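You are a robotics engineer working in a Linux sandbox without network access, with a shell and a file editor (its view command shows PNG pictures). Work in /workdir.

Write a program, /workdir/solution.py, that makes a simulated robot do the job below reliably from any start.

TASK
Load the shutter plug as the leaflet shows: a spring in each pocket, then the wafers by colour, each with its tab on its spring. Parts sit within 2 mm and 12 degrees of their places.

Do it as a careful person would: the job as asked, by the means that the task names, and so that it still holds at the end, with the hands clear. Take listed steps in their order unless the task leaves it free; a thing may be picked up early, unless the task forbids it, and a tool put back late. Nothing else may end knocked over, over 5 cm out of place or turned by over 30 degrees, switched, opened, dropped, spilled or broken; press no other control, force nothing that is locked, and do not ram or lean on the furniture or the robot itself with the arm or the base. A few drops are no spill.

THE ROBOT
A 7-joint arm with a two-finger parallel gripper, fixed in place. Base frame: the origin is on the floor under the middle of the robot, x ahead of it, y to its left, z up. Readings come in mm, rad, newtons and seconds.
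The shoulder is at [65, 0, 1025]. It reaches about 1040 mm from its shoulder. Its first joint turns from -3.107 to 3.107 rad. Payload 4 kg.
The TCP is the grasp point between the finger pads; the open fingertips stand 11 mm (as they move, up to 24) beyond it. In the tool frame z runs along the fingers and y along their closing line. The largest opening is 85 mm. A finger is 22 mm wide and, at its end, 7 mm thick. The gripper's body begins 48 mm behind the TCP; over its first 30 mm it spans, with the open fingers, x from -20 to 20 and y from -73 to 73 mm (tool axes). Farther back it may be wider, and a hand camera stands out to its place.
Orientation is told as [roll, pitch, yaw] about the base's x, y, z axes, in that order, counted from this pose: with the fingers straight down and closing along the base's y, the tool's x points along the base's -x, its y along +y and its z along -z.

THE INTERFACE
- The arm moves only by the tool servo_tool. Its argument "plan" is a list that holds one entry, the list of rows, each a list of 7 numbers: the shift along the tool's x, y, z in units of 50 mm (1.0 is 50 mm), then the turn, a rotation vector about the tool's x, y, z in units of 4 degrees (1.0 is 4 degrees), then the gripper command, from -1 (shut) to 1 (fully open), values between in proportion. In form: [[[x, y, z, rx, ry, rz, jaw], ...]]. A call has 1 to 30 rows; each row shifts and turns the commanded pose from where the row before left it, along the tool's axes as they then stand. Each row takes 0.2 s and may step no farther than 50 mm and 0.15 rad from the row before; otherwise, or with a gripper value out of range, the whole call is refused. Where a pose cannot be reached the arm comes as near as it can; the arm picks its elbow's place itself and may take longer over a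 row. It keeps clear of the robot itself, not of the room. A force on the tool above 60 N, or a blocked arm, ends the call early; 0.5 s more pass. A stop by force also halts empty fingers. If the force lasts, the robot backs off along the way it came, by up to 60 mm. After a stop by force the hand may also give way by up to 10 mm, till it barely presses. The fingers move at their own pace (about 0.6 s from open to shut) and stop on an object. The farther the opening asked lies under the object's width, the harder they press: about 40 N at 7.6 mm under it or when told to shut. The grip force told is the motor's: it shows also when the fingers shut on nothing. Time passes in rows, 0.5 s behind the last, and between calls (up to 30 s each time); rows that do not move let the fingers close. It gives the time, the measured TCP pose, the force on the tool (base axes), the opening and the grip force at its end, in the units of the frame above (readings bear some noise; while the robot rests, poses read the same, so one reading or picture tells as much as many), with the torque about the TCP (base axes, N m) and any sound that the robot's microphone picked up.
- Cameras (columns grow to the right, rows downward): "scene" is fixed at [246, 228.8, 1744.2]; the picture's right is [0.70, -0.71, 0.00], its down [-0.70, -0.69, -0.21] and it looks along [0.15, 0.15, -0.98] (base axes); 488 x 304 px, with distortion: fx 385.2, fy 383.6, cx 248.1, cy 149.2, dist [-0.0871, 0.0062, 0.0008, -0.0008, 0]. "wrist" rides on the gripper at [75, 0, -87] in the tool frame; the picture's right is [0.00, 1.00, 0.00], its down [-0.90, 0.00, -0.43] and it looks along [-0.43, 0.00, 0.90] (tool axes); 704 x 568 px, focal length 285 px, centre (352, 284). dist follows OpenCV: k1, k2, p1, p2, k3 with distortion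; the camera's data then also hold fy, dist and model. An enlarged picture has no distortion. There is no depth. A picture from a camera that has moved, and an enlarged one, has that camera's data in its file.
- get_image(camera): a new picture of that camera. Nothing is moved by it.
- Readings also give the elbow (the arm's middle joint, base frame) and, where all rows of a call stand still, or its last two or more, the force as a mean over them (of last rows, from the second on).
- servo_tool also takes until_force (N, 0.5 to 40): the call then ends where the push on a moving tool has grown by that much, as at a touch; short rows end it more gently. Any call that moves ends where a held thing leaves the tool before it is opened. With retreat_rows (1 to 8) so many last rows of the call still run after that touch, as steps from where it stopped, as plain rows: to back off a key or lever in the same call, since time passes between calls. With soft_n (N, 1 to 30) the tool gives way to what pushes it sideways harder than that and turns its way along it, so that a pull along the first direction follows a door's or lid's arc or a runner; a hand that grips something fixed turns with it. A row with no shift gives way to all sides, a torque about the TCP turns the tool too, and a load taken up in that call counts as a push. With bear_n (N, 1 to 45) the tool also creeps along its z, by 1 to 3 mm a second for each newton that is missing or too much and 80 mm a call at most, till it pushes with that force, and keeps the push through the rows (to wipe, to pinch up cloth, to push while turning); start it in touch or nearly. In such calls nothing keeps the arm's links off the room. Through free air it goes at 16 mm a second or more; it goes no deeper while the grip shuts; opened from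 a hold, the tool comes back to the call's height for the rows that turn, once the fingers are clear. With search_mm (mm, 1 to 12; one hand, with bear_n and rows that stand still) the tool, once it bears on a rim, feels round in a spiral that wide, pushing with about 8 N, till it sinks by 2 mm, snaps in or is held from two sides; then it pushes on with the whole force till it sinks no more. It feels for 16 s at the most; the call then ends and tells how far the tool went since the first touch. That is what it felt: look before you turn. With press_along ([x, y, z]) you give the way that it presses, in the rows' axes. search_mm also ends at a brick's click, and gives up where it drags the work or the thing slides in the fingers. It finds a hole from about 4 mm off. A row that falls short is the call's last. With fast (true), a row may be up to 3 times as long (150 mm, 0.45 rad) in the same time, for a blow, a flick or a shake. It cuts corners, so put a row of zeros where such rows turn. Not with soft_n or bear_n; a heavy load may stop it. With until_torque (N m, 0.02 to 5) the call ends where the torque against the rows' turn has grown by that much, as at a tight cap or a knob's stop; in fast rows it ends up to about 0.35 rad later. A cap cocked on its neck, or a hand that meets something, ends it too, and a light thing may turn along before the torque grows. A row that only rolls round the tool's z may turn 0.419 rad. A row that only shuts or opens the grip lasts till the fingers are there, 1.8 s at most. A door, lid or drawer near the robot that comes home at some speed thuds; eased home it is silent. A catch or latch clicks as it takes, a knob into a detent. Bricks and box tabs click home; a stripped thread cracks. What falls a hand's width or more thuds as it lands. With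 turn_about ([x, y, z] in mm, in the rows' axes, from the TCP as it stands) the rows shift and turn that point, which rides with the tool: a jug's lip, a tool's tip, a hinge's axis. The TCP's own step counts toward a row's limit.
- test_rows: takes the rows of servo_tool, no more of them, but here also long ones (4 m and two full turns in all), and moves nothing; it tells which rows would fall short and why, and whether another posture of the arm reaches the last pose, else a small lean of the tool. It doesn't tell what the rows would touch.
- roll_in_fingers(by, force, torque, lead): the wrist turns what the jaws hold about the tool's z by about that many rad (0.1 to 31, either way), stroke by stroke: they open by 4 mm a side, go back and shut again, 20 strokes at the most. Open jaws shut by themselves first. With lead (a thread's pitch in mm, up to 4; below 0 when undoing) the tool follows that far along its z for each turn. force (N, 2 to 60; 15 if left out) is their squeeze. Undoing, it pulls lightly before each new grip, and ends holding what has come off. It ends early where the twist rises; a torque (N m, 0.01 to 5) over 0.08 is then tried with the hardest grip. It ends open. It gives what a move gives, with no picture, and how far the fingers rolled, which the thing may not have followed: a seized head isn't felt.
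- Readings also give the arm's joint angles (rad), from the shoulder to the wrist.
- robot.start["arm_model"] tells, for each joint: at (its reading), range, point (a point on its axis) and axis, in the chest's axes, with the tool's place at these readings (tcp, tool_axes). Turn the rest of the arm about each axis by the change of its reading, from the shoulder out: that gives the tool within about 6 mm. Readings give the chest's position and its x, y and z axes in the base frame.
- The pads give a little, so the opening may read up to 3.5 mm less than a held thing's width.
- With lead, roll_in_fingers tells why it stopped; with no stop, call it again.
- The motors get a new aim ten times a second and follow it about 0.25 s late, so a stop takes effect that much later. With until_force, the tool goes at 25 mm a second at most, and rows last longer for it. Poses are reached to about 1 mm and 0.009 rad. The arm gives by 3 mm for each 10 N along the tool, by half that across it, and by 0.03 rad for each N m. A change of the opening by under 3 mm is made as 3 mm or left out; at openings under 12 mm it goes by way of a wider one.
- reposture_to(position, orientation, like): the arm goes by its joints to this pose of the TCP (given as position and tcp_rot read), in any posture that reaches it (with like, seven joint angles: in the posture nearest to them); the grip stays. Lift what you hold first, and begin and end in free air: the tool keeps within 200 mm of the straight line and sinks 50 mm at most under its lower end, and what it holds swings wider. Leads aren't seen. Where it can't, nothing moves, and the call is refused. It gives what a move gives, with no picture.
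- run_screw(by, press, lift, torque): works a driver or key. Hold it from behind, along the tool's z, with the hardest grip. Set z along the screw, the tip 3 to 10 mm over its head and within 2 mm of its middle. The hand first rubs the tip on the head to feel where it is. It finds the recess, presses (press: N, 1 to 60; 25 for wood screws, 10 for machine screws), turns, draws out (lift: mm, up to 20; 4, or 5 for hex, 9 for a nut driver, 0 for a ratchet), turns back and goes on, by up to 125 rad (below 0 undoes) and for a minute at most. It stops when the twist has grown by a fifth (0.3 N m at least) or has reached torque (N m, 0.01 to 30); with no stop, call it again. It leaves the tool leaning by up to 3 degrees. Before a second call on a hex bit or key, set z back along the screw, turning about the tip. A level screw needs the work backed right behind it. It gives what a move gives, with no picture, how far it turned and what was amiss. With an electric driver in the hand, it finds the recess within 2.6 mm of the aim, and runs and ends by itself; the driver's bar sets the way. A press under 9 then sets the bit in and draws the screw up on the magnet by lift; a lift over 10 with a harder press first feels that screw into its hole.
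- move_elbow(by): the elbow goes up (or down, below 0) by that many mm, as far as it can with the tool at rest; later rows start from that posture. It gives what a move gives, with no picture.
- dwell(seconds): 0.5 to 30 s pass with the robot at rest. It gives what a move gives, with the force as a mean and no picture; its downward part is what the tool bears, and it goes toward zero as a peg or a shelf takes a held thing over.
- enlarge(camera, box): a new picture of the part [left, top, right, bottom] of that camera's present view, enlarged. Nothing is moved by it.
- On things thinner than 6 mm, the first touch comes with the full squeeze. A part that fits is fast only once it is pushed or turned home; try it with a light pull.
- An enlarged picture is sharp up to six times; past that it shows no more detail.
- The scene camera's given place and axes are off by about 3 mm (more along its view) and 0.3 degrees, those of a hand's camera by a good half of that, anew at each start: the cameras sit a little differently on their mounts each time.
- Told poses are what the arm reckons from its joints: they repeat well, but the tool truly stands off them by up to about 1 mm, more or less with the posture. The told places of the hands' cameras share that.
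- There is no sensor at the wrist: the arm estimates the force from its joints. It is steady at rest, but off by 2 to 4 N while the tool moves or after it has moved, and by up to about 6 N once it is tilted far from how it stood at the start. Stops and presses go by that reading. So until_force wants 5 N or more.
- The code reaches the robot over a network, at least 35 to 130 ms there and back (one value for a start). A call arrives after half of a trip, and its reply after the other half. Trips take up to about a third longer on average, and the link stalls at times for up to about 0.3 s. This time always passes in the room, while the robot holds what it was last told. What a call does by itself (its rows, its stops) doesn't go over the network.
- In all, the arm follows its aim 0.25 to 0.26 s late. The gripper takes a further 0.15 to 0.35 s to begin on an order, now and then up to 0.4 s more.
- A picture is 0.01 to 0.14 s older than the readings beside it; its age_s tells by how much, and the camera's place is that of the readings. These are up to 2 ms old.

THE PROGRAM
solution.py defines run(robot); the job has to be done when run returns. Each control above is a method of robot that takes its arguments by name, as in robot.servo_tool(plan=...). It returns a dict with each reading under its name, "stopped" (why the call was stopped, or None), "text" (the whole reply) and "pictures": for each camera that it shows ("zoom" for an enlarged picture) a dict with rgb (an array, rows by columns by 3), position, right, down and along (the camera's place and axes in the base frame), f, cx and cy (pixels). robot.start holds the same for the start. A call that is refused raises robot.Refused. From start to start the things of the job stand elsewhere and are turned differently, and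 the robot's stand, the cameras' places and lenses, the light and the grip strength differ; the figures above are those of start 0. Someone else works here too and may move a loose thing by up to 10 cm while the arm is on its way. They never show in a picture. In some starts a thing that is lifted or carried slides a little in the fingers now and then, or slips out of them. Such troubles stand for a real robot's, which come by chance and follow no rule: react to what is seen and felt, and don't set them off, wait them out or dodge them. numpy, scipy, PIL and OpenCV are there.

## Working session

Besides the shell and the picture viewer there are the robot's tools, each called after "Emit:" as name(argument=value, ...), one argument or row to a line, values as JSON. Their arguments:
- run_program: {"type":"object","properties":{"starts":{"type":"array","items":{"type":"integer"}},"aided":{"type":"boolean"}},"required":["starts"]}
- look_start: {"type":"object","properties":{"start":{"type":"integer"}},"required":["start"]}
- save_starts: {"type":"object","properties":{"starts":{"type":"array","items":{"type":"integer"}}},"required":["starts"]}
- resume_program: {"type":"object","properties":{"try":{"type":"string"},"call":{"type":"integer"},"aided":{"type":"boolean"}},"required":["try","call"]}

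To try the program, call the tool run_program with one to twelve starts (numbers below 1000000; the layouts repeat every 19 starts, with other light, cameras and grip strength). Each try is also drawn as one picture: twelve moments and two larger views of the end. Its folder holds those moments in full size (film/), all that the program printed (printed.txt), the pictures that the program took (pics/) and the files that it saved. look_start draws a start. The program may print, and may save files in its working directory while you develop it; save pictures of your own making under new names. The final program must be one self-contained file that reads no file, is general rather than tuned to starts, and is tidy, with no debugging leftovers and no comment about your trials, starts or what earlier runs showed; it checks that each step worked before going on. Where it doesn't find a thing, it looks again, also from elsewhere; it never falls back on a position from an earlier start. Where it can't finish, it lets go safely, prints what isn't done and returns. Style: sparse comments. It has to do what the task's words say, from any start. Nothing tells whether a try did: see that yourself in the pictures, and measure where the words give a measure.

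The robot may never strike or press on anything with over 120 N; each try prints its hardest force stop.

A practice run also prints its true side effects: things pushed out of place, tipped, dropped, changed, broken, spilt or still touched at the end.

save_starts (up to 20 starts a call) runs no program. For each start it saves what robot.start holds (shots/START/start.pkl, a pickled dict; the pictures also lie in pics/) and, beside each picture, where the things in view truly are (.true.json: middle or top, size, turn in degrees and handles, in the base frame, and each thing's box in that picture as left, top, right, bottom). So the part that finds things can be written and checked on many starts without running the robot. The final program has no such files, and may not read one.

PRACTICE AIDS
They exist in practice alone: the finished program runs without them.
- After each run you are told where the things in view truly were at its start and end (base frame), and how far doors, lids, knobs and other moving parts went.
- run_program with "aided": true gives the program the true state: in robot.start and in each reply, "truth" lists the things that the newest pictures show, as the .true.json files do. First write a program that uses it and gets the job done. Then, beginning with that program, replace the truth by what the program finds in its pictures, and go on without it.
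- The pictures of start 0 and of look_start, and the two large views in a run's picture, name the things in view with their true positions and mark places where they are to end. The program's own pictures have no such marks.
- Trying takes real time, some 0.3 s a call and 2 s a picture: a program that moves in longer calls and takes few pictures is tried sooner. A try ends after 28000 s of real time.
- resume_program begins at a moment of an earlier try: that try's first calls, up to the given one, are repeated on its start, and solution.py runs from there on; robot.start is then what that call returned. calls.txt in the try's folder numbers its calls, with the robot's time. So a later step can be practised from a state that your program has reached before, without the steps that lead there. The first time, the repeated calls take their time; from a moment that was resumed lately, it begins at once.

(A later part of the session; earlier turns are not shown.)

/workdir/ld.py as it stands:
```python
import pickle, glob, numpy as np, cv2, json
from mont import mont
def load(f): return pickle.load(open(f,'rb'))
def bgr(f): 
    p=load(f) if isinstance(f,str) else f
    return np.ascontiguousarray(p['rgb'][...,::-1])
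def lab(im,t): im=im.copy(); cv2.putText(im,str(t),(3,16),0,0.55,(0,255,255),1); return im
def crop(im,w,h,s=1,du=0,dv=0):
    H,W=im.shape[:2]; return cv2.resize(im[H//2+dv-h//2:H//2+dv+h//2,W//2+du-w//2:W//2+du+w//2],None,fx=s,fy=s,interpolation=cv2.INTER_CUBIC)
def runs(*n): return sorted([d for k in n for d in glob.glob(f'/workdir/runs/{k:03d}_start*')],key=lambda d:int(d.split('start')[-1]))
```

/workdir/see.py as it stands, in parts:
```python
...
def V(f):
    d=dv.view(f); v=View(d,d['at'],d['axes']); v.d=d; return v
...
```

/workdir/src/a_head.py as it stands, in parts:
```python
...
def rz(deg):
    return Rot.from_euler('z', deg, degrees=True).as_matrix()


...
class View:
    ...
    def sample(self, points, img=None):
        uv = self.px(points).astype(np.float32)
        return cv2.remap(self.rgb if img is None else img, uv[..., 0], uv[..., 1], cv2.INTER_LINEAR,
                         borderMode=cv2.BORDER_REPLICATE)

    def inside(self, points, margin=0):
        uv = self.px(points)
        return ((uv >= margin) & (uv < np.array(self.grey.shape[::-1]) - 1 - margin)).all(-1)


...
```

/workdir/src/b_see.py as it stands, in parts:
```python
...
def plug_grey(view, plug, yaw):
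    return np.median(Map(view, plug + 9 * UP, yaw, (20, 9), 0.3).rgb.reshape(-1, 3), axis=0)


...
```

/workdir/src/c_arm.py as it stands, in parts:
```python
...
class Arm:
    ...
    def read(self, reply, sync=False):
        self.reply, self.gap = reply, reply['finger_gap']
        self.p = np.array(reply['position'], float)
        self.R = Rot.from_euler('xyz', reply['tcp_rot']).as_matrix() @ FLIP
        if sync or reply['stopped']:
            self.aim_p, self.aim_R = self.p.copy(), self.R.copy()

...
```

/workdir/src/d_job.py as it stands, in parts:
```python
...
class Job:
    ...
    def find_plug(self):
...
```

```bash
cd /workdir && sed -n 1,420p src/d_job.py
```

```text
CODE = ('copper', 'brass', 'steel', 'steel', 'copper', 'brass')
SPRING_ORDER = (0, 2, 4, 1, 3, 5)
BENCH, HIGH_LOOK, TILE_LOOK, CLOSE_LOOK = 740.0, 390.0, 250.0, 190.0
WAFER_SEAT, PLATE = 13.0, np.array([55, 31.5])
AJAR, LEAN, CORNER = 14.0, 68.2, np.array([-11.0, 0, TIP])
TILES = ((-100, 20), (-260, 20), (-260, -100), (-100, -100), (-100, -170), (60, -170), (60, -90), (-260, -170),
         (60, 20), (-400, 20), (-400, -100), (-260, 130), (220, -90), (220, 20), (220, -170))


def lean_for(point):
    """How far the hand has to lean outward to reach a point on the bench."""
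    for lean in (0, 10, 20):
        R = down(azimuth(point) + 180, lean)
        if stretch(point - R @ [-8, 0, TIP + 15], R) < REACH + 4:
            return lean
    return 30


class Unfinished(Exception):
    """The job cannot go on."""


class Job:
    def __init__(self, robot):
        self.robot, self.arm = robot, Arm(robot)
        self.bench, self.rack, self.metals, self.seated = BENCH, None, {}, set()
        self.chance, self.misses = np.random.default_rng(0), 0
        self.held, self.missed, self.felt, self.open = np.array([0, 0, TIP + 4]), None, set(), list(range(6))

    def place(self, x, y, z):
        return self.plug + rz(self.yaw) @ [x, y, z]

    def move(self, point, offset, yaw, lean=0.0):
        """Takes a point of the tool over everything on the bench to the given place."""
        leaning = lean or self.arm.R[2, 2] > -0.99
        self.arm.go(point - down(yaw, lean) @ offset, yaw, lean, self.bench + (130 if leaning else 100))

    def look_down(self, point, height, yaw, width=118, aside=(0, 0)):
        camera = np.append(point[:2], self.bench + height) + down(yaw)[:, :2] @ aside
        tool, out = camera - down(yaw) @ self.arm.mount, rz(self.yaw)[:, 1]
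        tool += max(NEAREST - (tool - SHOULDER) @ out, 0) * out
        self.move(within_reach(tool, down(yaw)), np.zeros(3), yaw)
        return self.arm.look(point if width else None, width)

    def overview(self, x=0, y=70):
        tag('over')  #D
        view = self.look_down(self.place(x, y, 0), HIGH_LOOK, self.yaw - 90, None)
        return view, Map(view, self.place(0, 0, -AXIS_HEIGHT), self.yaw, (420, 260), 1.5)

    def find_plug(self):
        arm, scene = self.arm, self.robot.get_image(camera='scene')['pictures']['scene']
        middle = scene['position'] + scene['along'] * (BENCH - scene['position'][2]) / scene['along'][2]
        middle[2] = BENCH + 300
        heading = azimuth(middle)
        arm.unwind()
        arm.jaw = -1.0
        for x, y in ((70, 0), (120, 60), (120, -60), (-100, 0), (0, 200), (0, -200)):
            arm.go(within_reach(middle + rz(heading) @ [x, y, 0], FLIP), heading - 180)
            if arm.jaw < 0:
                mount, share = find_mount(arm.zoom([11, 0, 10], 118))
                log('mount', mount, share)  #D
                if share < 0.9:
                    continue
                arm.mount = mount
                arm.grip(85)
            for ring in blue_spots(arm.look(), BENCH)[:4]:
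                view = arm.look(ring)
                self.plug, self.yaw, share = fit_plug(view, *rough_plug(view, ring), 12)
                log('plug', self.plug, self.yaw, share)  #D
                if share > 0.6:
                    self.neutral = plug_grey(view, self.plug, self.yaw)
                    return
        raise Unfinished('the plug was not found')

    def measure_plug(self, yaw, reach=45):
        """Fits the plug from close by, with the hand turned as it will work there."""
        fits = []
        self.move(self.place(0, 0, 40), [10, 0, TIP], yaw)
        for height in (36, 24):
            self.arm.go(self.place(0, 0, height) - self.arm.R @ [10, 0, TIP])
            tag('plug')  #D
            view = self.arm.look(self.place(0, 0, 10))
            fits.append(fit_plug(view, self.plug, self.yaw, reach, self.open))
            log('fit', fits[-1])  #D
        fits = [fit for fit in fits if fit[2] > 0.55]
        if not fits:
            raise Missed('the plug is not where it was')
        self.plug, self.yaw = np.mean([fit[0] for fit in fits], axis=0), np.mean([fit[1] for fit in fits])
        self.bench = self.plug[2] - AXIS_HEIGHT

    def follow_plug(self, view):
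        plug, _, share = fit_plug(view, self.plug, self.yaw, 0, self.open, self.open, 20.0)
        log('follow', (plug - self.plug) @ rz(self.yaw), share)  #D
        if share > 0.55:
            self.plug[:2] = plug[:2]

    def learn_bench(self):
        _, flat = self.overview()
        self.wood = Wood(flat.rgb[flat.away(self.place(0, -60, 0)) < 130], self.neutral)
        self.leaflet_room = room_map(flat, leaflet_area(flat, self.wood))
        self.front = front_edge(flat)
        log('front', self.front)  #D

    def on_bench(self, point):
        return (point - self.plug) @ rz(self.yaw)[:, 1] > self.front + 8 and self.leaflet_room(point)[0] > 0

    def search_for(self, sign, apart, tiles):
        """Begins the search for a new kind of part."""
        self.sign, self.apart, self.tiles, self.rounds = sign, apart, list(tiles), 0
        self.spots, self.awkward, self.dismissed = [], [], []

    def survey(self, point):
        """Notes the places round a point that may hold a part of the kind that is being loaded."""
        tag('tile')  #D
        view = self.look_down(point, TILE_LOOK, self.yaw - 90, 264)
        for spot in spots_in(view, self.bench, self.wood, self.sign, self.apart):
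            log('spot', (spot - self.plug) @ rz(self.yaw))  #D
            known = any(np.linalg.norm((spot - other)[:2]) < 10 for other in self.spots + self.awkward + self.dismissed)
            if not known and self.on_bench(spot) and not self.on_cradle(view.lift(spot, self.plug[2] + 8)):
                self.spots.append(spot)

    def survey_on(self, what):
        """Surveys the next part of the bench; when all were seen it begins anew, from other places."""
        if self.tiles:
            point = self.place(*self.tiles.pop(0), -AXIS_HEIGHT)
            if self.leaflet_room(point)[0] > -60:
                self.survey(point)
            return
        self.rounds += 1
        if self.rounds > 3:
            raise Unfinished(f'no {what} was found')
        self.tiles = [(x + 30 * self.rounds, y - 20 * self.rounds) for x, y in TILES]
        self.dismissed, self.rack = [], None

    def on_cradle(self, points):
        return (abs((points - self.place(6.5, 0, 0)) @ rz(self.yaw)[:, :2]) < [35.5, 18]).all(-1)

    def sight_spring(self, spot):
        """Finds a spring from above: (view, point, yaw, floor), or None."""
        self.arm.jaw = jaw_for(AJAR)
        floor = np.append(spot[:2], self.bench)
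        tag('sight')  #D
        view = self.look_down(floor, CLOSE_LOOK, self.yaw - 90)
        found = spring_at(view, floor, 11, self.wood)
        if found is None:
            return None
        point, yaw = found
        if self.wood.other(Map(view, point, 0, 12, 0.4)).mean() > 0.45:
            tag('sight2')  #D
            aside = self.look_down(point, CLOSE_LOOK, self.yaw - 90, aside=(0, 35))
            again = spring_at(aside, np.append(point[:2], self.bench), 11, self.wood)
            if again:
                rise = height_of(view, point, aside, again[0]) - point[2]
                log('rise', rise)  #D
                if 4 < rise < 45:
                    return view, view.lift(point, point[2] + rise), yaw, self.bench + rise
        return view, point, yaw, self.bench

    def best_grip(self, view, point, floor, grips):
        """Of the grips (yaw, the part's x in the tool, half the hand's width), the one with most room, and that room."""
        flat = Map(view, np.append(point[:2], floor), 0, 40, 0.25)
        things = self.on_cradle(flat.points)
        if floor == self.bench:
            things |= flat.wider_than(self.wood.other(flat), 6)
        for spot in self.spots + self.awkward:
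            things |= (flat.away(spot) < 4) & (np.linalg.norm((spot - point)[:2]) > 7)
        room = room_map(flat, things & (flat.away(point) > 3))
        rated = []
        for yaw, x, half in grips:
            hand = np.array([(u - x, v, 0) for u in range(-11, 12, 2) for v in np.linspace(-half, half, 15)])
            if self.leaflet_room(point + down(yaw) @ [100 - x, 0, 0])[0] > -25:
                rated.append((min(room(point + hand @ down(yaw).T).min(), 4), (yaw, x, half)))
        if not rated:
            raise Missed('the leaflet is in the way')
        return max(rated, key=lambda r: r[0] - 0.004 * abs(wrap(r[1][0] - self.yaw)) - 0.02 * abs(r[1][1])
                   + 0.4 * r[1][2])

    def free_place(self):
        """A clear place on the bench, and a yaw at which the hand can lean over there."""
        _, flat = self.overview(0, -20)
        things = flat.wider_than(self.wood.other(flat), 8)
        for spot in self.spots + self.awkward:
            things |= flat.away(spot) < 4
        room = room_map(flat, things | ~flat.seen)
        hand = np.array([(u, v, 0) for u in range(-170, 21, 10) for v in (-20, 0, 20)])
        places = [(self.place(x, y, -AXIS_HEIGHT), self.yaw + turn) for x in range(-160, 161, 20)
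                  for y in np.arange(self.front + 45, -50, 15) for turn in (0, 180)]
        return max(places, key=lambda place: min(room(place[0] + hand @ down(place[1]).T).min(), 30)
                   - 0.03 * np.linalg.norm(place[0] - self.place(0, -90, -AXIS_HEIGHT)))

    def check_hold(self, width, slack=0.8):
        if abs(self.arm.gap - width) > slack:
            raise Missed('the fingers do not hold the part')

    def take_standing(self, view, top, floor, lean=0.0):
        """Takes up a standing spring by its top; gives its foot's place in the tool."""
        arm, foot = self.arm, top - SPRING_TOP * UP
        yaws = azimuth(top) + np.arange(165, 196, 3) if lean else self.yaw + np.arange(0, 360, 3)
        room, (yaw, _, _) = self.best_grip(view, top, floor, [(yaw, 7.5, 15) for yaw in yaws])
        log('grip', room, yaw, lean)  #D
        back = 4 if room < 2.5 else 0
        offset = np.array([np.clip(8.5 - room, 7.5, 9.3) + back, 0, TIP + 6.5 - SPRING_TOP])
        up = -down(yaw, lean)[:, 2]
        self.move(top + 20 * up, offset, yaw, lean)
        arm.align(offset, top + 16 * up)
        if not arm.lower(6, 10):
            raise Missed('something is in the way of the fingers')
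        if back:
            arm.shift(back, 0, 0)
        held = self.held = arm.R.T @ (foot - arm.p) * [1, 0, 1]
        arm.grip(0)
        log('held', held, arm.gap)  #D
        self.check_hold(4.0)
        arm.shift(0, 0, -15, 5, 0)
        return held

    def set_down(self, place, held, yaw, lean=0.0, over=True):
        """Sets what is held on the bench, with the tool's point held at that place, and lets go."""
        arm, R = self.arm, down(yaw, lean)
        if over:
            self.move(place + 25 * UP, held, yaw, lean)
        arm.go(place + 25 * UP - R @ held, yaw, lean)
        arm.go(place + 6 * UP - R @ held)
        tag('down'); arm.look(arm.at(held), 160)  #D
        arm.touch(np.round(-2.2 * R[2]), 30)
        log('set down', arm.at(held) - place)  #D
        arm.grip(arm.gap + 10)
        arm.shift(0, 0, -25, 5)

    def lay_out(self, view, middle, yaw, floor, size, place, heading):
        """Moves a lying part of size (length, width) to a place, with its length along the hand's heading."""
        arm = self.arm
        grips = [(yaw + 90 * k, x * (size[k % 2] / 2 + 9), size[1 - k % 2] / 2 + 17)
                 for k in range(4) for x in (0, 0.4, -0.4, 0.75, -0.75)]
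        room, (turn, x, half) = self.best_grip(view, middle, floor, grips)
        log('flat grip', room, turn - yaw, x, half)  #D
        width = 2 * half - 34
        held = self.held = np.array([x, 0, TIP])
        arm.jaw = jaw_for(max(width + 8, AJAR))
        under = np.append(middle[:2], floor)
        self.move(under + 18 * UP, held, turn)
        arm.align(held, under + 12 * UP)
        if not arm.lower(7):
            raise Missed('something is in the way of the fingers')
        arm.touch((0, 0, 2), 12)
        tag('flat'); arm.look(arm.at(held), 160)  #D
        arm.grip(max(width - 5, 0))
        log('flat held', arm.gap, arm.at(held) - under)  #D
        self.check_hold(width, 1.8)
        arm.shift(0, 0, -10, 3, 0)
        self.set_down(place, held, heading + turn - yaw)

    def take_by_corner(self, point, heading, width):
        """Grips a lying part with the hand leaning far over, the fingers' lower corners at a point of the bench."""
        arm = self.arm
        arm.jaw = jaw_for(max(width + 8, AJAR))
        self.move(point + 25 * UP, CORNER, heading, LEAN)
        arm.align(CORNER, point + 12 * UP)
        arm.shift(-8, 0, 3)
        tag('corner'); arm.look(point, 118)  #D
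        arm.touch((-2, 0, 1), 12)
        log('corner', (arm.at(CORNER) - point) @ down(heading))  #D
        tag('corner'); arm.look(point, 118)  #D
        arm.grip(max(width - 5, 0))
        tag('corner'); arm.look(point, 118)  #D
        log('corner held', arm.gap)  #D
        self.check_hold(width, 1.8)
        arm.shift(25, 0, -10, 4)

    def set_right(self, spot):
        """Stands a lying, raised or far spring on a clear part of the bench."""
        place, heading = self.free_place()
        log('free', (place - self.plug) @ rz(self.yaw), heading)  #D
        found = self.sight_spring(spot)
        if found is None:
            return
        view, point, yaw, floor = found
        if yaw is None:
            lean = lean_for(point)
            self.set_down(place, self.take_standing(view, point, floor, lean), self.arm.yaw(), lean)
        else:
            self.lay_out(view, point, yaw, floor, (11, 4), place, heading)
        self.spots.insert(0, place)
        found = yaw is not None and self.sight_spring(place)
        if not found or found[2] is None:
            return
        heading += (found[2] - heading + 90) % 180 - 90
        middle, R = np.append(found[1][:2], self.bench), down(heading, LEAN)
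        self.take_by_corner(middle - 0.8 * down(heading)[:, 0], heading, 4)
        foot = CORNER + R.T @ (6.3 * down(heading)[:, 0] + 2 * UP)
        self.set_down(place, foot, heading, -13, False)

    def fetch_spring(self, wanted):
        """Takes up a spring; those that stand on the bench within easy reach come first."""
        while True:
            if self.spots:
                spot = self.spots.pop(0)
                found = self.sight_spring(spot)
                if found:
                    view, point, yaw, floor = found
                    if yaw is None and floor == self.bench and not lean_for(point):
                        return self.take_standing(view, point, floor)
                    if all(np.linalg.norm(point - other) > 4 for other in self.awkward):
                        self.awkward.append(point)
            elif self.awkward and (len(self.awkward) >= wanted or not self.tiles):
                self.set_right(self.awkward.pop(0))
            else:
                self.survey_on('further spring')

    def seat_spring(self, slot, held):
        """Lowers the spring just outside its pocket, draws it in against the pocket's wall and lets it down."""
        arm, side = self.arm, side_of(slot)
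        goal = lambda: self.place((slot - 2.5) * PITCH, side * (POCKET_Y + 1.4), 13.9)
        self.move(goal() + 14 * UP, held, self.yaw)
        self.check_hold(4.0)
        tag('held')  #D
        self.follow_plug(arm.look(self.place(0, 0, 10), 130))
        for along in (0, 0.6, -0.6, 1.2, -1.2):
            arm.align(held + [along, 0, 0], goal())
            log('slot', slot, along, (arm.at(held) - self.plug) @ rz(self.yaw))  #D
            if arm.lower(6):
                arm.shift(0, -2 * side, 0)
                log('drawn', (arm.at(held) - self.plug) @ rz(self.yaw))  #D
                if side * (arm.at(held) - self.plug) @ rz(self.yaw)[:, 1] > POCKET_Y - 0.1:
                    arm.shift(0, -side, 0)
                if arm.lower(3) or arm.at(held)[2] < self.plug[2] + 5.8:
                    log('release', (arm.at(held) - self.plug) @ rz(self.yaw), arm.reply['contact_force'])  #D
                    arm.grip(AJAR)
                    arm.shift(0, 0, -20, 5, 0)
                    return
            log('blocked at', (arm.at(held) - self.plug) @ rz(self.yaw))  #D
            tag('sblock'); arm.look(self.place(0, 0, 10), 130)  #D
            arm.shift(0, 0, -round(goal()[2] - arm.at(held)[2] + 2))
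            self.check_hold(4.0)
        raise Missed('the spring does not go into its pocket')

    def inspect(self, yaw):
        """Looks straight down on the plug, which may have slid in its cradle; gives the picture, its place and yaw."""
        self.arm.jaw = jaw_for(AJAR)
        for _ in range(2):
            view = self.look_down(self.place(0, 0, 9), CLOSE_LOOK, yaw, 140)
            plug, turn, share = max((fit_plug(view, self.place(slid, 0, 0), self.yaw, 12, self.open, stiff=20.0)
                                     for slid in range(-8, 9, 2)), key=lambda fit: fit[2])
            slid = (plug - self.plug) @ rz(self.yaw)[:, 0]
            log('slid', slid, share)  #D
            if share > 0.5:
                self.plug = self.place(slid * (abs(slid) > 0.7), 0, 0)
                return view, plug, turn
            self.find_plug()
            self.measure_plug(yaw)
        raise Missed('the plug is not seen clearly')

    def reseat_spring(self, slot):
        """Feels for a spring that stands out of its pocket and, if there is one, puts it in anew."""
        arm, offset = self.arm, np.array([7.5, 0, TIP])
        mouth = self.place((slot - 2.5) * PITCH, side_of(slot) * POCKET_Y, PLUG_R + 0.7)
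        arm.jaw = jaw_for(AJAR)
        self.move(mouth + 16 * UP, offset, self.yaw)
        arm.align(offset, mouth + 12 * UP)
        arm.lower(6, 3, 3)
        self.held = offset + [0, 0, 7]
        arm.grip(0)
        arm.shift(0, 0, -15, 5, 0)
        log('perched', slot, arm.gap)  #D
        if arm.gap > 2:
            self.seat_spring(slot, self.held)
        else:
            self.felt.add(slot)

    def next_spring(self):
        """Loads one more spring; False when all are in."""
        tag('check')  #D
        view, plug, yaw = self.inspect(self.yaw)
        states = pocket_states(view, [plug + rz(yaw) @ [(slot - 2.5) * PITCH, side_of(slot) * POCKET_Y, 7.5]
                                      for slot in range(6)])
        empty = [slot for slot in SPRING_ORDER if states[slot] == 'empty']
        perched = [slot for slot in SPRING_ORDER if states[slot] == 'perched' and slot not in self.felt]
        if perched:
            self.reseat_spring(perched[0])
        elif empty:
            self.felt.discard(empty[0])
            self.seat_spring(empty[0], self.fetch_spring(len(empty)))
        return bool(perched or empty)

    def repeat(self, step, what):
        """Repeats a step till it finds nothing left to do."""
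        self.misses = 0
        while self.misses < 14 and self.arm.reply['t'] < 3000:
            try:
                if self.missed is not None:
                    self.recover()
                if not step():
                    return
            except Missed as miss:
                print('Trying again:', miss)
                log('MISSED', miss, self.arm.p, self.arm.gap, self.arm.reply['joint angles'])  #D
                self.misses += 1
                if self.missed is None:
                    self.missed = self.arm.p
        raise Unfinished(f'not all {what} are in')

    def recover(self):
        """Backs off after a miss and puts down what is still held."""
        arm = self.arm
        arm.go(within_reach(arm.p + 25 * UP, arm.R, REACH + 10))
        tag('missed'); arm.look(arm.at([5, 0, 35]), 200)  #D
        if arm.gap > 1 and arm.reply['grasp_force'] > 5:
            self.missed, heading = self.free_place()
            self.set_down(self.missed, self.held, heading)
        arm.unwind()
        self.dismissed, self.rack = [], None
        self.survey(self.missed)
        self.spots.sort(key=lambda spot: np.linalg.norm((spot - self.missed)[:2]))
        self.missed = None

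    def find_rack(self):
        self.arm.jaw, self.metals = 1.0, {}
        for x, y in ((80, 40), (120, 130), (80, -60), (-120, 40)):
```

```bash
cd /workdir && sed -n '421,$p' src/d_job.py
```

```text
            view, _ = self.overview(x, y)
            self.rack = find_rack(view, self.place(80, -40, RACK_HEIGHT - AXIS_HEIGHT), self.wood)
            log('rack', self.rack)  #D
            if self.rack:
                centre, yaw = self.rack
                self.rack = centre, self.yaw + (yaw - self.yaw + 90) % 180 - 90
                return
        raise Unfinished('the wafer rack was not found')

    def racked_wafer(self, metal):
        """(top, direction of the tab) of a wafer of this metal in the rack, or None."""
        if self.rack is None:
            self.find_rack()
        self.arm.jaw = jaw_for(AJAR)
        for k in sorted(range(6), key=lambda k: self.metals.get(k) != metal):
            if self.metals.get(k, metal) != metal:
                continue
            centre, yaw = self.rack
            along = [(k - 2.5) * RACK_PITCH, 0, WAFER_TOP - RACK_HEIGHT]
            top = centre + rz(yaw) @ along
            tag('wafer')  #D
            found = wafer_from_above(self.look_down(top, CLOSE_LOOK, yaw - 90), top, yaw)
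            log('wafer', k, found)  #D
            self.metals[k] = found and found[3]
            if found:
                top, yaw, tab = found[:3]
                self.rack = top - rz(yaw) @ along, yaw
                if self.metals[k] == metal:
                    self.metals[k] = None
                    if tab:
                        return top, tab * rz(yaw)[:, 1]

    def sight_wafer(self, spot, metal):
        """Finds a loose wafer of this metal from three sides: (what was seen, its middle, its axes), or None."""
        self.arm.jaw = jaw_for(AJAR)
        near = np.append(spot[:2], self.bench + 15)
        views = [(tag('three'), self.look_down(near, CLOSE_LOOK, self.yaw - 90, 190, aside))[1]
                 for aside in ((0, 0), (50, 95), (50, -95))]
        seen = Outlines(views, near, self.bench, self.wood)
        for _ in range(3):
            seeds = seen.hull(12)
            if len(seeds) < 20:
                break
            middle, turn, share = seen.fit(seeds)
            log('pose', (middle - self.plug) @ rz(self.yaw) + [0, 0, 36], turn[2], share, len(seeds), metal_of(seen.colour(middle, turn), self.neutral))  #D
            if share < 0.72 or self.on_cradle(middle) and middle[2] > self.plug[2] - 8:
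                break
            racked = turn[2, 1] > 0.98 and abs(middle[2] + 10.5 - self.bench - WAFER_TOP) < 2.2
            if not racked and metal_of(seen.colour(middle, turn), self.neutral) == metal:
                return seen, middle, turn
            seen.erase(middle, turn)

    def things_round(self, seen, body):
        """Points on the tops of the things round a wafer."""
        flat = Map(seen.views[0], np.append(seen.near[:2], self.bench + RACK_HEIGHT), 0, 45, 1.0)
        plate = (abs((flat.points - self.plug) @ rz(self.yaw)[:, :2]) < PLATE + 4).all(-1)
        points = flat.points.copy()
        points[..., 2] = self.bench + np.select(
            [self.on_cradle(points), (abs((points - self.plug) @ rz(self.yaw)[:, :2]) < PLATE).all(-1),
             flat.wider_than(self.wood.other(flat), 12) & ~plate], [47, 8, RACK_HEIGHT])
        points = np.vstack([points.reshape(-1, 3), seen.solid])
        return points[cKDTree(body[:, :2]).query(points[:, :2])[0] > 2]

    def wafer_grip(self, things, body, yaw, x, faces):
        """Plans a grip from above with the wafer's middle at the tool's x: (depth, place of the tips, width)."""
        R = down(yaw)
        origin = body.mean(0) - x * R[:, 0]
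        body = body[abs((body - origin) @ R[:, 0]) < 10]
        across = (body - origin) @ R[:, 1]
        origin, width = origin + (across.max() + across.min()) / 2 * R[:, 1], np.ptp(across)
        under = (abs((things - origin) @ R[:, :2]) < [12.5, max(width + 8, AJAR) / 2 + 8.5]).all(1)
        tips = max(things[under, 2].max(initial=self.bench), body[:, 2].min(), body[:, 2].max() - 12)
        sides = [body] if faces else [body[across < across.min() + 1], body[across > across.max() - 1]]
        depth = min(side[:, 2].max() for side in sides) - tips
        clear = self.leaflet_room(origin + 100 * R[:, 0])[0] > -25
        return depth if clear else -99, np.append(origin[:2], tips), width

    def shift_wafer(self, things, body, turn, place, heading):
        """Moves a wafer, however it lies, to a place, with its top toward the heading."""
        arm, grips = self.arm, []
        for k in np.flatnonzero(abs(turn[2]) < 0.75):
            for yaw in bearing(turn[:, k]) + np.array([-90, 90]):
                for x in (0, 4, -4, 8, -8, 12, -12):
                    depth, tips, width = self.wafer_grip(things, body, yaw, x, k == 2)
                    merit = min(depth, 1) * 3 + min(depth, 8) / 4 - abs(x) / 12 - abs(wrap(yaw - self.yaw)) / 500
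                    grips.append((merit + (0.5, 0, 2)[k] + self.chance.uniform(0, 0.3 * self.misses), depth, tips, width, yaw))
        _, depth, tips, width, yaw = max(grips, key=lambda grip: grip[0])
        log('shift', depth, tips - body.mean(0), width, yaw)  #D
        if depth < -0.5:
            raise Missed('the fingers have no room at the wafer')
        arm.jaw = jaw_for(max(width + 8, AJAR))
        over = np.append(tips[:2], body[:, 2].max() + 4)
        self.move(over + 6 * UP, [0, 0, TIP], yaw)
        arm.align([0, 0, TIP], over)
        arm.touch((0, 0, 2), over[2] - tips[2] + 4, False)
        tag('flat'); arm.look(body.mean(0), 160)  #D
        lean = LEAN if turn[2, 1] < -0.7 else 0
        heading += 0 if lean else yaw - bearing(turn[:, 1])
        body, up = (body - arm.p) @ arm.R, down(heading, lean)[2]
        self.held = np.array([body[:, 0].mean(), 0, max(body[:, 2].max(), TIP)])
        under = body.mean(0) + up * (min((body @ up).min(), CORNER @ up) - body.mean(0) @ up)
        arm.grip(max(width - 5, 0))
        log('flat held', arm.gap, arm.at([0, 0, TIP]) - tips)  #D
        if not 1.2 < arm.gap < width + 2 or arm.shift(0, 0, -6)[2] < -3:
            arm.grip(arm.gap + 10)
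            raise Missed('the fingers do not hold the wafer')
        self.set_down(place, under, heading, lean)

    def stand_wafer(self, middle, turn, place):
        """Stands up a wafer that lies on a face or an edge."""
        flat, heading = abs(turn[2, 2]) > 0.7, bearing(turn[:, 1])
        rise = 0 if flat else np.degrees(np.arcsin(turn[2, 1]))
        point = np.append(middle[:2], self.bench) - (1.8 if flat else -2) * rz(heading)[:, 0]
        self.take_by_corner(point, heading, 11.4 if flat else 2)
        foot = middle - 11 * turn[:, 1] - point
        self.set_down(place, CORNER + down(heading, LEAN).T @ foot * [1, 0, 1], heading, LEAN - 90 + rise, False)

    def loose_wafer(self, spot, slot):
        """(top, direction of the tab) once the slot's wafer at this spot stands ready to be taken, or None."""
        place = None
        for _ in range(6):
            found = self.sight_wafer(spot, CODE[slot])
            if found is None:
                if place is not None:
                    self.survey(place)
                return None
            seen, middle, turn = found
            body = WAFER @ turn.T + middle
            things = self.things_round(seen, body)
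            self.spots = []
            if turn[2, 1] > 0.985:
                if self.wafer_grip(things, body, bearing(-side_of(slot) * turn[:, 0]), 4, True)[0] > 11:
                    return middle + 11 * turn[:, 1], turn[:, 0]
            if place is None:
                place, heading = self.free_place()
            level = abs(turn[2, 1]) < 0.3 and abs(turn[2, [0, 2]]).max() > 0.93
            if level and np.linalg.norm(middle - place) < 25 and abs(wrap(bearing(turn[:, 1]) - heading)) < 20:
                self.stand_wafer(middle, turn, place)
            else:
                self.shift_wafer(things, body, turn, place, heading)
            spot = place
        raise Missed('the wafer does not stand up')

    def fetch_wafer(self, slot):
        """Takes up the slot's wafer deep by its faces; gives the place of its lower end in the tool."""
        arm, offset = self.arm, np.array([4.0, 0, TIP - 12])
        found, stale = None, self.rack is not None
        while found is None:
            loose = bool(self.spots)
            if loose:
                self.dismissed.append(self.spots.pop(0))
                found = self.loose_wafer(self.dismissed[-1], slot)
            else:
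                found = self.racked_wafer(CODE[slot])
                if found is None and stale:
                    self.rack, stale = None, False
                elif found is None:
                    self.survey_on(f'{CODE[slot]} wafer')
        self.dismissed = []
        top, tab = found
        self.move(top + 21 * UP, offset, bearing(-side_of(slot) * tab))
        if not loose:
            tag('pre')  #D
            seen, share = wafer_from_side(arm.look(top), top, arm.R, 24)
            log('side', (seen - top) @ arm.R, share)  #D
            if share < 0.5 or np.linalg.norm(seen - top) > 1.8:
                raise Missed('the wafer is not where it was')
            top = seen
        arm.align(offset, top + 16 * UP)
        if not arm.lower(8, 8):
            raise Missed('something is in the way of the fingers')
        held = self.held = arm.R.T @ (top - 22 * UP - arm.p) * [1, 0, 1]
        arm.grip(0)
        log('held', held, arm.gap)  #D
        self.check_hold(2.0)
        arm.shift(0, 0, -15, 3, 0)
        return held

    def seat_wafer(self, slot, held):
        """Sets the wafer's end into its slot, as far as the fingers clear the others, and lets it down."""
        arm = self.arm
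        goal = lambda: self.place((slot - 2.5) * PITCH, -0.3 * side_of(slot), 17.5)
        self.move(goal() + 8 * UP, held, self.yaw - 90)
        self.check_hold(2.0)
        tag('wheld')  #D
        self.follow_plug(arm.look(self.place((slot - 2.5) * PITCH, 0, 10)))
        for across, along in ((0, 0), (0.6, 0), (-0.6, 0), (0, 0.5), (0, -0.5), (1.2, 0), (-1.2, 0)):
            arm.align(held + [across, along, 0], goal())
            log('slot', slot, across, along, (arm.at(held) - self.plug) @ rz(self.yaw))  #D
            if arm.lower(4, 3, 3) and arm.lower(round(self.tips_over_seat() - 1.5)):
                log('release', (arm.at(held) - self.plug) @ rz(self.yaw))  #D
                tag('wrel'); arm.look(self.place((slot - 2.5) * PITCH, 0, 10))  #D
                arm.grip(AJAR)
                arm.shift(0, 0, -16, 4)
                return self.press_down(slot)
            log('blocked at', (arm.at(held) - self.plug) @ rz(self.yaw))  #D
            arm.shift(0, 0, -round((goal()[2] - arm.at(held)[2]) + 2))
            tag('wblock'); arm.look(self.place((slot - 2.5) * PITCH, 0, 10))  #D
            self.check_hold(2.0)
        raise Missed('the wafer does not go into its slot')

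    def tips_over_seat(self):
        return self.arm.at([0, 0, TIP])[2] - self.plug[2] - WAFER_SEAT

    def press_down(self, slot):
        """Brings the shut fingertips down to where a seated wafer's top is, in case it has stuck on its way."""
        arm = self.arm
        tag('wcheck'); arm.look(arm.at([4, 0, 40]))  #D
        arm.grip(0)
        for _ in range(3):
            way = round(self.tips_over_seat() - 0.3)
            if way < 1 or arm.lower(*[3] * (way // 3), *[1] * (way % 3)):
                break
            log('stuck', self.tips_over_seat())  #D
            arm.shift(0, 0, -3)
        log('pressed', self.tips_over_seat())  #D
        stuck = self.tips_over_seat() > 1.6
        arm.shift(0, 0, -20, 5, 0)
        if stuck:
            return self.pull_wafer(slot)
        self.seated.add(slot)
        self.open = [other for other in self.open if other != slot]

    def pull_wafer(self, slot):
        """Takes out a wafer that is not right in its slot and stands it on the bench."""
        arm, offset = self.arm, np.array([0, 0, TIP])
        top = self.place((slot - 2.5) * PITCH, 0, WAFER_SEAT)
        place, heading = self.free_place()
        arm.grip(9)
        self.move(top + 26 * UP, offset, self.yaw - 90)
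        arm.align(offset, top + 20 * UP)
        arm.touch((0, 0, 2), 24)
        self.held = offset + [0, 0, 20]
        arm.grip(0)
        log('pulled', arm.gap, self.tips_over_seat())  #D
        self.check_hold(2.0)
        arm.shift(0, 0, -30, 3, 0)
        self.set_down(place, self.held, heading)
        self.survey(place)

    def next_wafer(self):
        """Loads one more wafer, or takes out one that is wrong; False when all are in."""
        tag('slots')  #D
        view, plug, yaw = self.inspect(self.yaw - 90)
        states = slot_states(view, plug, yaw, plug_grey(view, plug, yaw))
        log('tabs', states)  #D
        self.open = [slot for slot in range(6) if states[slot] is None]
        self.seated -= set(self.open)
        for slot in range(6):
            if states[slot] not in (None, (CODE[slot], True)):
                self.pull_wafer(slot)
                return True
            if states[slot] and slot not in self.seated:
                self.move(self.place((slot - 2.5) * PITCH, 0, 32), [4, 0, TIP], self.yaw - 90)
                self.press_down(slot)
                return True
        if self.open:
            self.seat_wafer(self.open[0], self.fetch_wafer(self.open[0]))
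        return None in states

    def work(self):
        self.find_plug()
        self.learn_bench()
        self.measure_plug(self.yaw)
        self.search_for(glints, 10, TILES)
        self.repeat(self.next_spring, 'springs')
        self.measure_plug(self.yaw - 90, 20)
        self.search_for(patches, 16, sorted(TILES, key=lambda tile: np.hypot(tile[0] - 100, tile[1] + 60)))
        self.repeat(self.next_wafer, 'wafers')
        self.move(self.place(0, 0, 40), [10, 0, TIP], self.yaw); tag('end'); self.arm.look(self.place(0, 0, 10))  #D


def run(robot):
    job = Job(robot)
    try:
        job.work()
    except (Missed, Unfinished) as problem:
        print('Not done:', problem)
    try:
        job.arm.go(job.arm.p + 100 * UP)
    except Missed:
        pass
```

```bash
cd /workdir && ls runs | tail -5; ls runs/030* | head -30; cat see.py dv.py sm.sh; cat src/x_drop.py src/x_lie.py; ls /tmp/*.py
```

```text
030_start15
030_start17
030_start5
030_start6
030_start9
runs/030_start1:
calls.txt
film
film.png
log.txt
pics
printed.txt
solution.py
state.pkl
v001_find_plug.pkl
v001_find_plug.png
v002_find_plug.pkl
v002_find_plug.png
v003_over.pkl
v003_over.png
v004_plug.pkl
v004_plug.png
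v005_plug.pkl
v005_plug.png
v006_over.pkl
v006_over.png
v007_wafer.pkl
v007_wafer.png
v008_wafer.pkl
v008_wafer.png
v009_wafer.pkl
v009_wafer.png
v010_wafer.pkl
v010_wafer.png
v011_wafer.pkl
import glob, numpy as np
exec(open('/workdir/src/a_head.py').read()+open('/workdir/src/b_see.py').read())
from ld import *
import dv
def V(f):
    d=dv.view(f); v=View(d,d['at'],d['axes']); v.d=d; return v
def mid(v,z): return v.lift(v.at+v.ray([352,284]),z)
np.set_printoptions(suppress=True,precision=2,linewidth=200,legacy='1.25')
import sys
from ld import *
def view(f):
    import importlib
    d=load(f[:-4]+'.pkl'); d['rgb']=cv2.imread(f[:-4]+'.png')[...,::-1]; return d
if __name__=='__main__':
    # run pattern cols w h scale
    r,pat,cols,w,h,s=sys.argv[1:7]; fs=sorted(f for p in pat.split(',') for f in glob.glob(f'/workdir/runs/{r}/v*_{p}.png'))
    a,b=(int(sys.argv[7]),int(sys.argv[8])) if len(sys.argv)>7 else (0,999)
    fs=[f for f in fs if a<=int(f.split('/')[-1][1:4])<=b]
    mont([lab(crop(cv2.imread(f),int(w),int(h),float(s)),f.split('/')[-2].split('start')[1]+':'+f.split('/')[-1][1:-4][:12]) for f in fs],'/tmp/a.png',int(cols))
#!/bin/bash
for d in /workdir/runs/$1_start*; do echo "== ${d##*/}"; grep -E "MISSED|astray|blocked|stuck|Not done|Error|rise|real|^free|perched|^corner held|^flat held" $d/log.txt | cut -c1-170; grep -E "^tabs|^pockets" $d/log.txt | tail -1; grep "^pressed" $d/log.txt | awk '{printf "%.1f ", $2}'; echo; done

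def work(self):
    a = self.arm
    self.find_plug(); self.learn_bench(); self.measure_plug(self.yaw - 90)
    rng = np.random.default_rng(int(abs(self.plug[0] * 100)))
    for slot in range(6):
        try:
            held = self.fetch_wafer(slot)
            here = a.p.copy(); rack = self.rack[0]
            spot = [here, self.place(40, -15, 0), here, self.place(10, -70, 0), (rack + self.plug) / 2, self.place(5, 0, 0)][slot]
            spot = np.append(spot[:2] + rng.uniform(-8, 8, 2), self.bench + rng.uniform(52, 66))
            self.move(spot, held, self.yaw - 90 + rng.uniform(-60, 60), rng.choice([0, 6])); a.grip(14); a.send([], 4)
            spot[2] = self.bench
            tag('tile'); self.look_down(spot, TILE_LOOK, self.yaw - 90, 264)
        except Missed as m:
            log('MISSED', m); a.grip(14); a.shift(0, 0, -20, 5); self.rack, self.metals = None, {}
    self.overview(40, 0)
    truth = [t for t in self.robot.get_image(camera='wrist')['truth'] if t['name'].endswith(' wafer')]
    log(truth)
    a.jaw = jaw_for(AJAR)
    for t in truth:
        p = np.array(t['centre'], float); log('TRUE', t)
        q = p + [*rng.uniform(-3, 3, 2), 0]; q[2] = self.bench + 15
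        for aside in ((70, 0), (-40, 100), (-40, -100)):
            tag('three'); self.look_down(q, CLOSE_LOOK, self.yaw - 90, 118, aside)
    pickle.dump(dict(plug=self.plug, yaw=self.yaw, bench=self.bench, warm=self.wood.warm, grey=self.wood.grey, truth=truth), open('state.pkl', 'wb'))
Job.work = work

def work(self):
    a = self.arm
    self.find_plug(); self.learn_bench(); self.measure_plug(self.yaw)
    for rep in range(5):
        try:
            held = self.fetch_spring(6)
            keep = self.spots
            p, _ = self.free_place(); self.spots = []
            self.move(p + 7 * UP, held, self.yaw + 40 * rep, 40); a.grip(14); a.shift(0, 0, -20, 5)
            self.survey(p); near = sorted(self.spots, key=lambda s: np.linalg.norm(s - p)); self.spots = []
            self.set_right(near[0])
            log('RESULT', self.sight_spring(self.spots[0])[1:])
        except Missed as m:
            log('MISSED', m); tag('missed'); a.look(a.at([5, 0, 35]), 200); a.grip(14); a.shift(0, 0, -20, 5)
        self.spots = self.spots[:1] + keep
Job.work = work
/tmp/t.py
/tmp/t1.py
/tmp/t2.py
/tmp/t3.py
/tmp/t4.py
/tmp/tfit.py
```

```bash
cd /workdir && cat /tmp/tfit.py | head -60; cat /tmp/t4.py; ls runs/030_start1 | grep png | tr '\n' ' '
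```

```text
from see import *
import pickle,time,sys
cases=pickle.load(open('/tmp/cases.pkl','rb'))
ims=[]
def wd(st,fs):
    pv=V(sorted(glob.glob(os.path.dirname(fs[0])+'/v*_plug.png'))[-1])
    n=np.median(Map(pv,st['plug']+9*UP,st['yaw'],(20,9),0.3).rgb.reshape(-1,3),axis=0)
    w=Wood.__new__(Wood); w.warm,w.grey,w.neutral=st['warm'],st['grey'],n; return w
sel=[int(x) for x in os.environ.get('SEL','').split()] or range(len(cases))
for i in sel:
    s,st,t,fs=cases[i]
    vs=[V(f) for f in fs]; c=np.array(t['centre']); near=np.array([c[0]+2,c[1]-1,755.])
    t0=time.time(); w=wd(st,fs); o=Outlines(vs,near,st['bench'],w); h=o.hull; seeds=h[np.linalg.norm((h-near)[:,:2],axis=1)<10]
    if len(seeds)<10: print(i,'no seeds',t['name'],c); m=None
    else:
        m,R,sh=o.fit(seeds)
        print(i,t['name'][:6],int(c[2]-740),t['tilt'],'|',(m+1.4*R[:,0]-c).round(1),R[2],round(sh,2),len(seeds),metal_of(o.colour(m,R),w.neutral),np.log((o.colour(m,R)+3)/(w.neutral+3))@np.array([[1,0,-1],[1,-1,0]]).T,round(time.time()-t0,1))
    for v,fl,mk in zip(vs,o.flats,o.masks):
        im=np.repeat((mk*200).astype(np.uint8)[...,None],3,2).copy()
        if m is not None:
            P=WAFER@R.T+m
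            for p in P:
                q=v.lift(p,755.); u=((q-near)[:2]/0.25+240).astype(int); im[u[1],u[0]]=(0,0,255)
        ims.append(lab(im[140:340,140:340][::-1],i))
mont(ims[:108],'/tmp/a.png',9)
from see import *
import re
ims=[]
for d in ['runs/026_start11','runs/024_start7','runs/026_start16']:
    L=open(d+'/log.txt').read()
    m=re.findall(r'fit \(array\(\[(.*?)\]\), (.*?),',L)[1]; plug=np.array(eval(m[0])); yaw=float(m[1])
    v=V(sorted(glob.glob(d+'/v*_over.png'))[0])
    flat=Map(v,plug-36*UP,yaw,(420,330),1.5)
    wood=Wood(flat.rgb[flat.away(plug+rz(yaw)@[0,-60,0])<130])
    print(((flat.seen&~wood.other(flat)).sum(1)/flat.seen.sum(1))[30:80:3], (np.arange(30,80,3)-flat.mid[1])*1.5)
    ims+=[flat.rgb[...,::-1].astype(np.uint8),np.dstack([wood.other(flat)]*3).astype(np.uint8)*255]
mont(ims,'/tmp/a.png',2)
film.png v001_find_plug.png v002_find_plug.png v003_over.png v004_plug.png v005_plug.png v006_over.png v007_wafer.png v008_wafer.png v009_wafer.png v010_wafer.png v011_wafer.png v012_pre.png v013_tile.png v014_wafer.png v015_pre.png v016_tile.png v017_wafer.png v018_pre.png v019_tile.png v020_wafer.png v021_pre.png v022_tile.png v023_wafer.png v024_pre.png v025_tile.png v026_wafer.png v027_pre.png v028_tile.png v029_over.png v030_three.png v031_three.png v032_three.png v033_three.png v034_three.png v035_three.png v036_three.png v037_three.png v038_three.png v039_three.png v040_three.png v041_three.png v042_three.png v043_three.png v044_three.png v045_three.png v046_three.png v047_three.png 
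```

```bash
cd /workdir && cat > /tmp/t5.py <<'E'
from see import *
import pickle
log=print
for d in sorted(glob.glob('runs/030_*')):
    st=pickle.load(open(d+'/state.pkl','rb'))
    plug,yaw,bench=st['plug'],st['yaw'],st['bench']
    v0=V(sorted(glob.glob(d+'/v*find_plug.png'))[-1]); neutral=plug_grey(v0,plug,yaw)
    out=[]
    for f in sorted(glob.glob(d+'/v*_tile.png'))+sorted(glob.glob(d+'/v*_over.png'))[:1]:
        v=V(f)
        pts=np.array([(x,y,-28) for x in (-40,-35,48,50) for y in (-12,-6,0,6,12)]+[(x,y,-28) for x in (-20,0,20) for y in (-27,27)])@rz(yaw).T+plug
        if not v.inside(pts).all(): continue
        rgb=np.median(v.sample(pts[None])[0],axis=0)
        green=np.log((rgb[1]+4)/(rgb[0]+4)*neutral[0]/neutral[1])
        out.append((rgb.round(),round(green,3),round(rgb.mean()/st['grey'],2)))
    print(d,neutral,[o[1:] for o in out], out[0][0])
E
python3 -c "exec(open('/tmp/t5.py').read())"
```

```text
runs/030_start1 [101.14 101.74  96.53] [(0.067, 0.93), (0.034, 0.98), (0.043, 0.8)] [116. 125. 126.]
runs/030_start11 [110.56 122.06 125.98] [(0.03, 1.14), (0.025, 1.28), (0.044, 0.82)] [118. 135. 147.]
runs/030_start14 [102.44 105.87  98.81] [(0.01, 1.03), (0.028, 0.94), (0.037, 0.82)] [125. 131. 128.]
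runs/030_start15 [93.41 92.02 83.84] [(0.041, 1.04), (0.035, 1.04), (0.038, 0.82)] [113. 116. 112.]
runs/030_start17 [81.08 83.49 78.59] [(0.041, 1.08), (0.036, 1.02), (0.042, 0.83)] [113. 122. 121.]
runs/030_start5 [94.2  98.87 95.24] [(0.037, 0.95), (0.026, 1.03), (0.041, 0.97)] [115. 125. 127.]
runs/030_start6 [101.14 108.18 104.81] [(0.037, 0.99), (0.03, 0.91), (0.033, 0.86)] [113. 126. 127.]
runs/030_start9 [75.44 79.64 74.63] [(0.043, 1.08), (0.032, 1.15), (0.039, 0.85)] [106. 118. 120.]
```

```bash
cd /workdir && python3 dv.py '030_start[159]' tile 4 704 568 0.6 && echo ok
```

```text
ok
```

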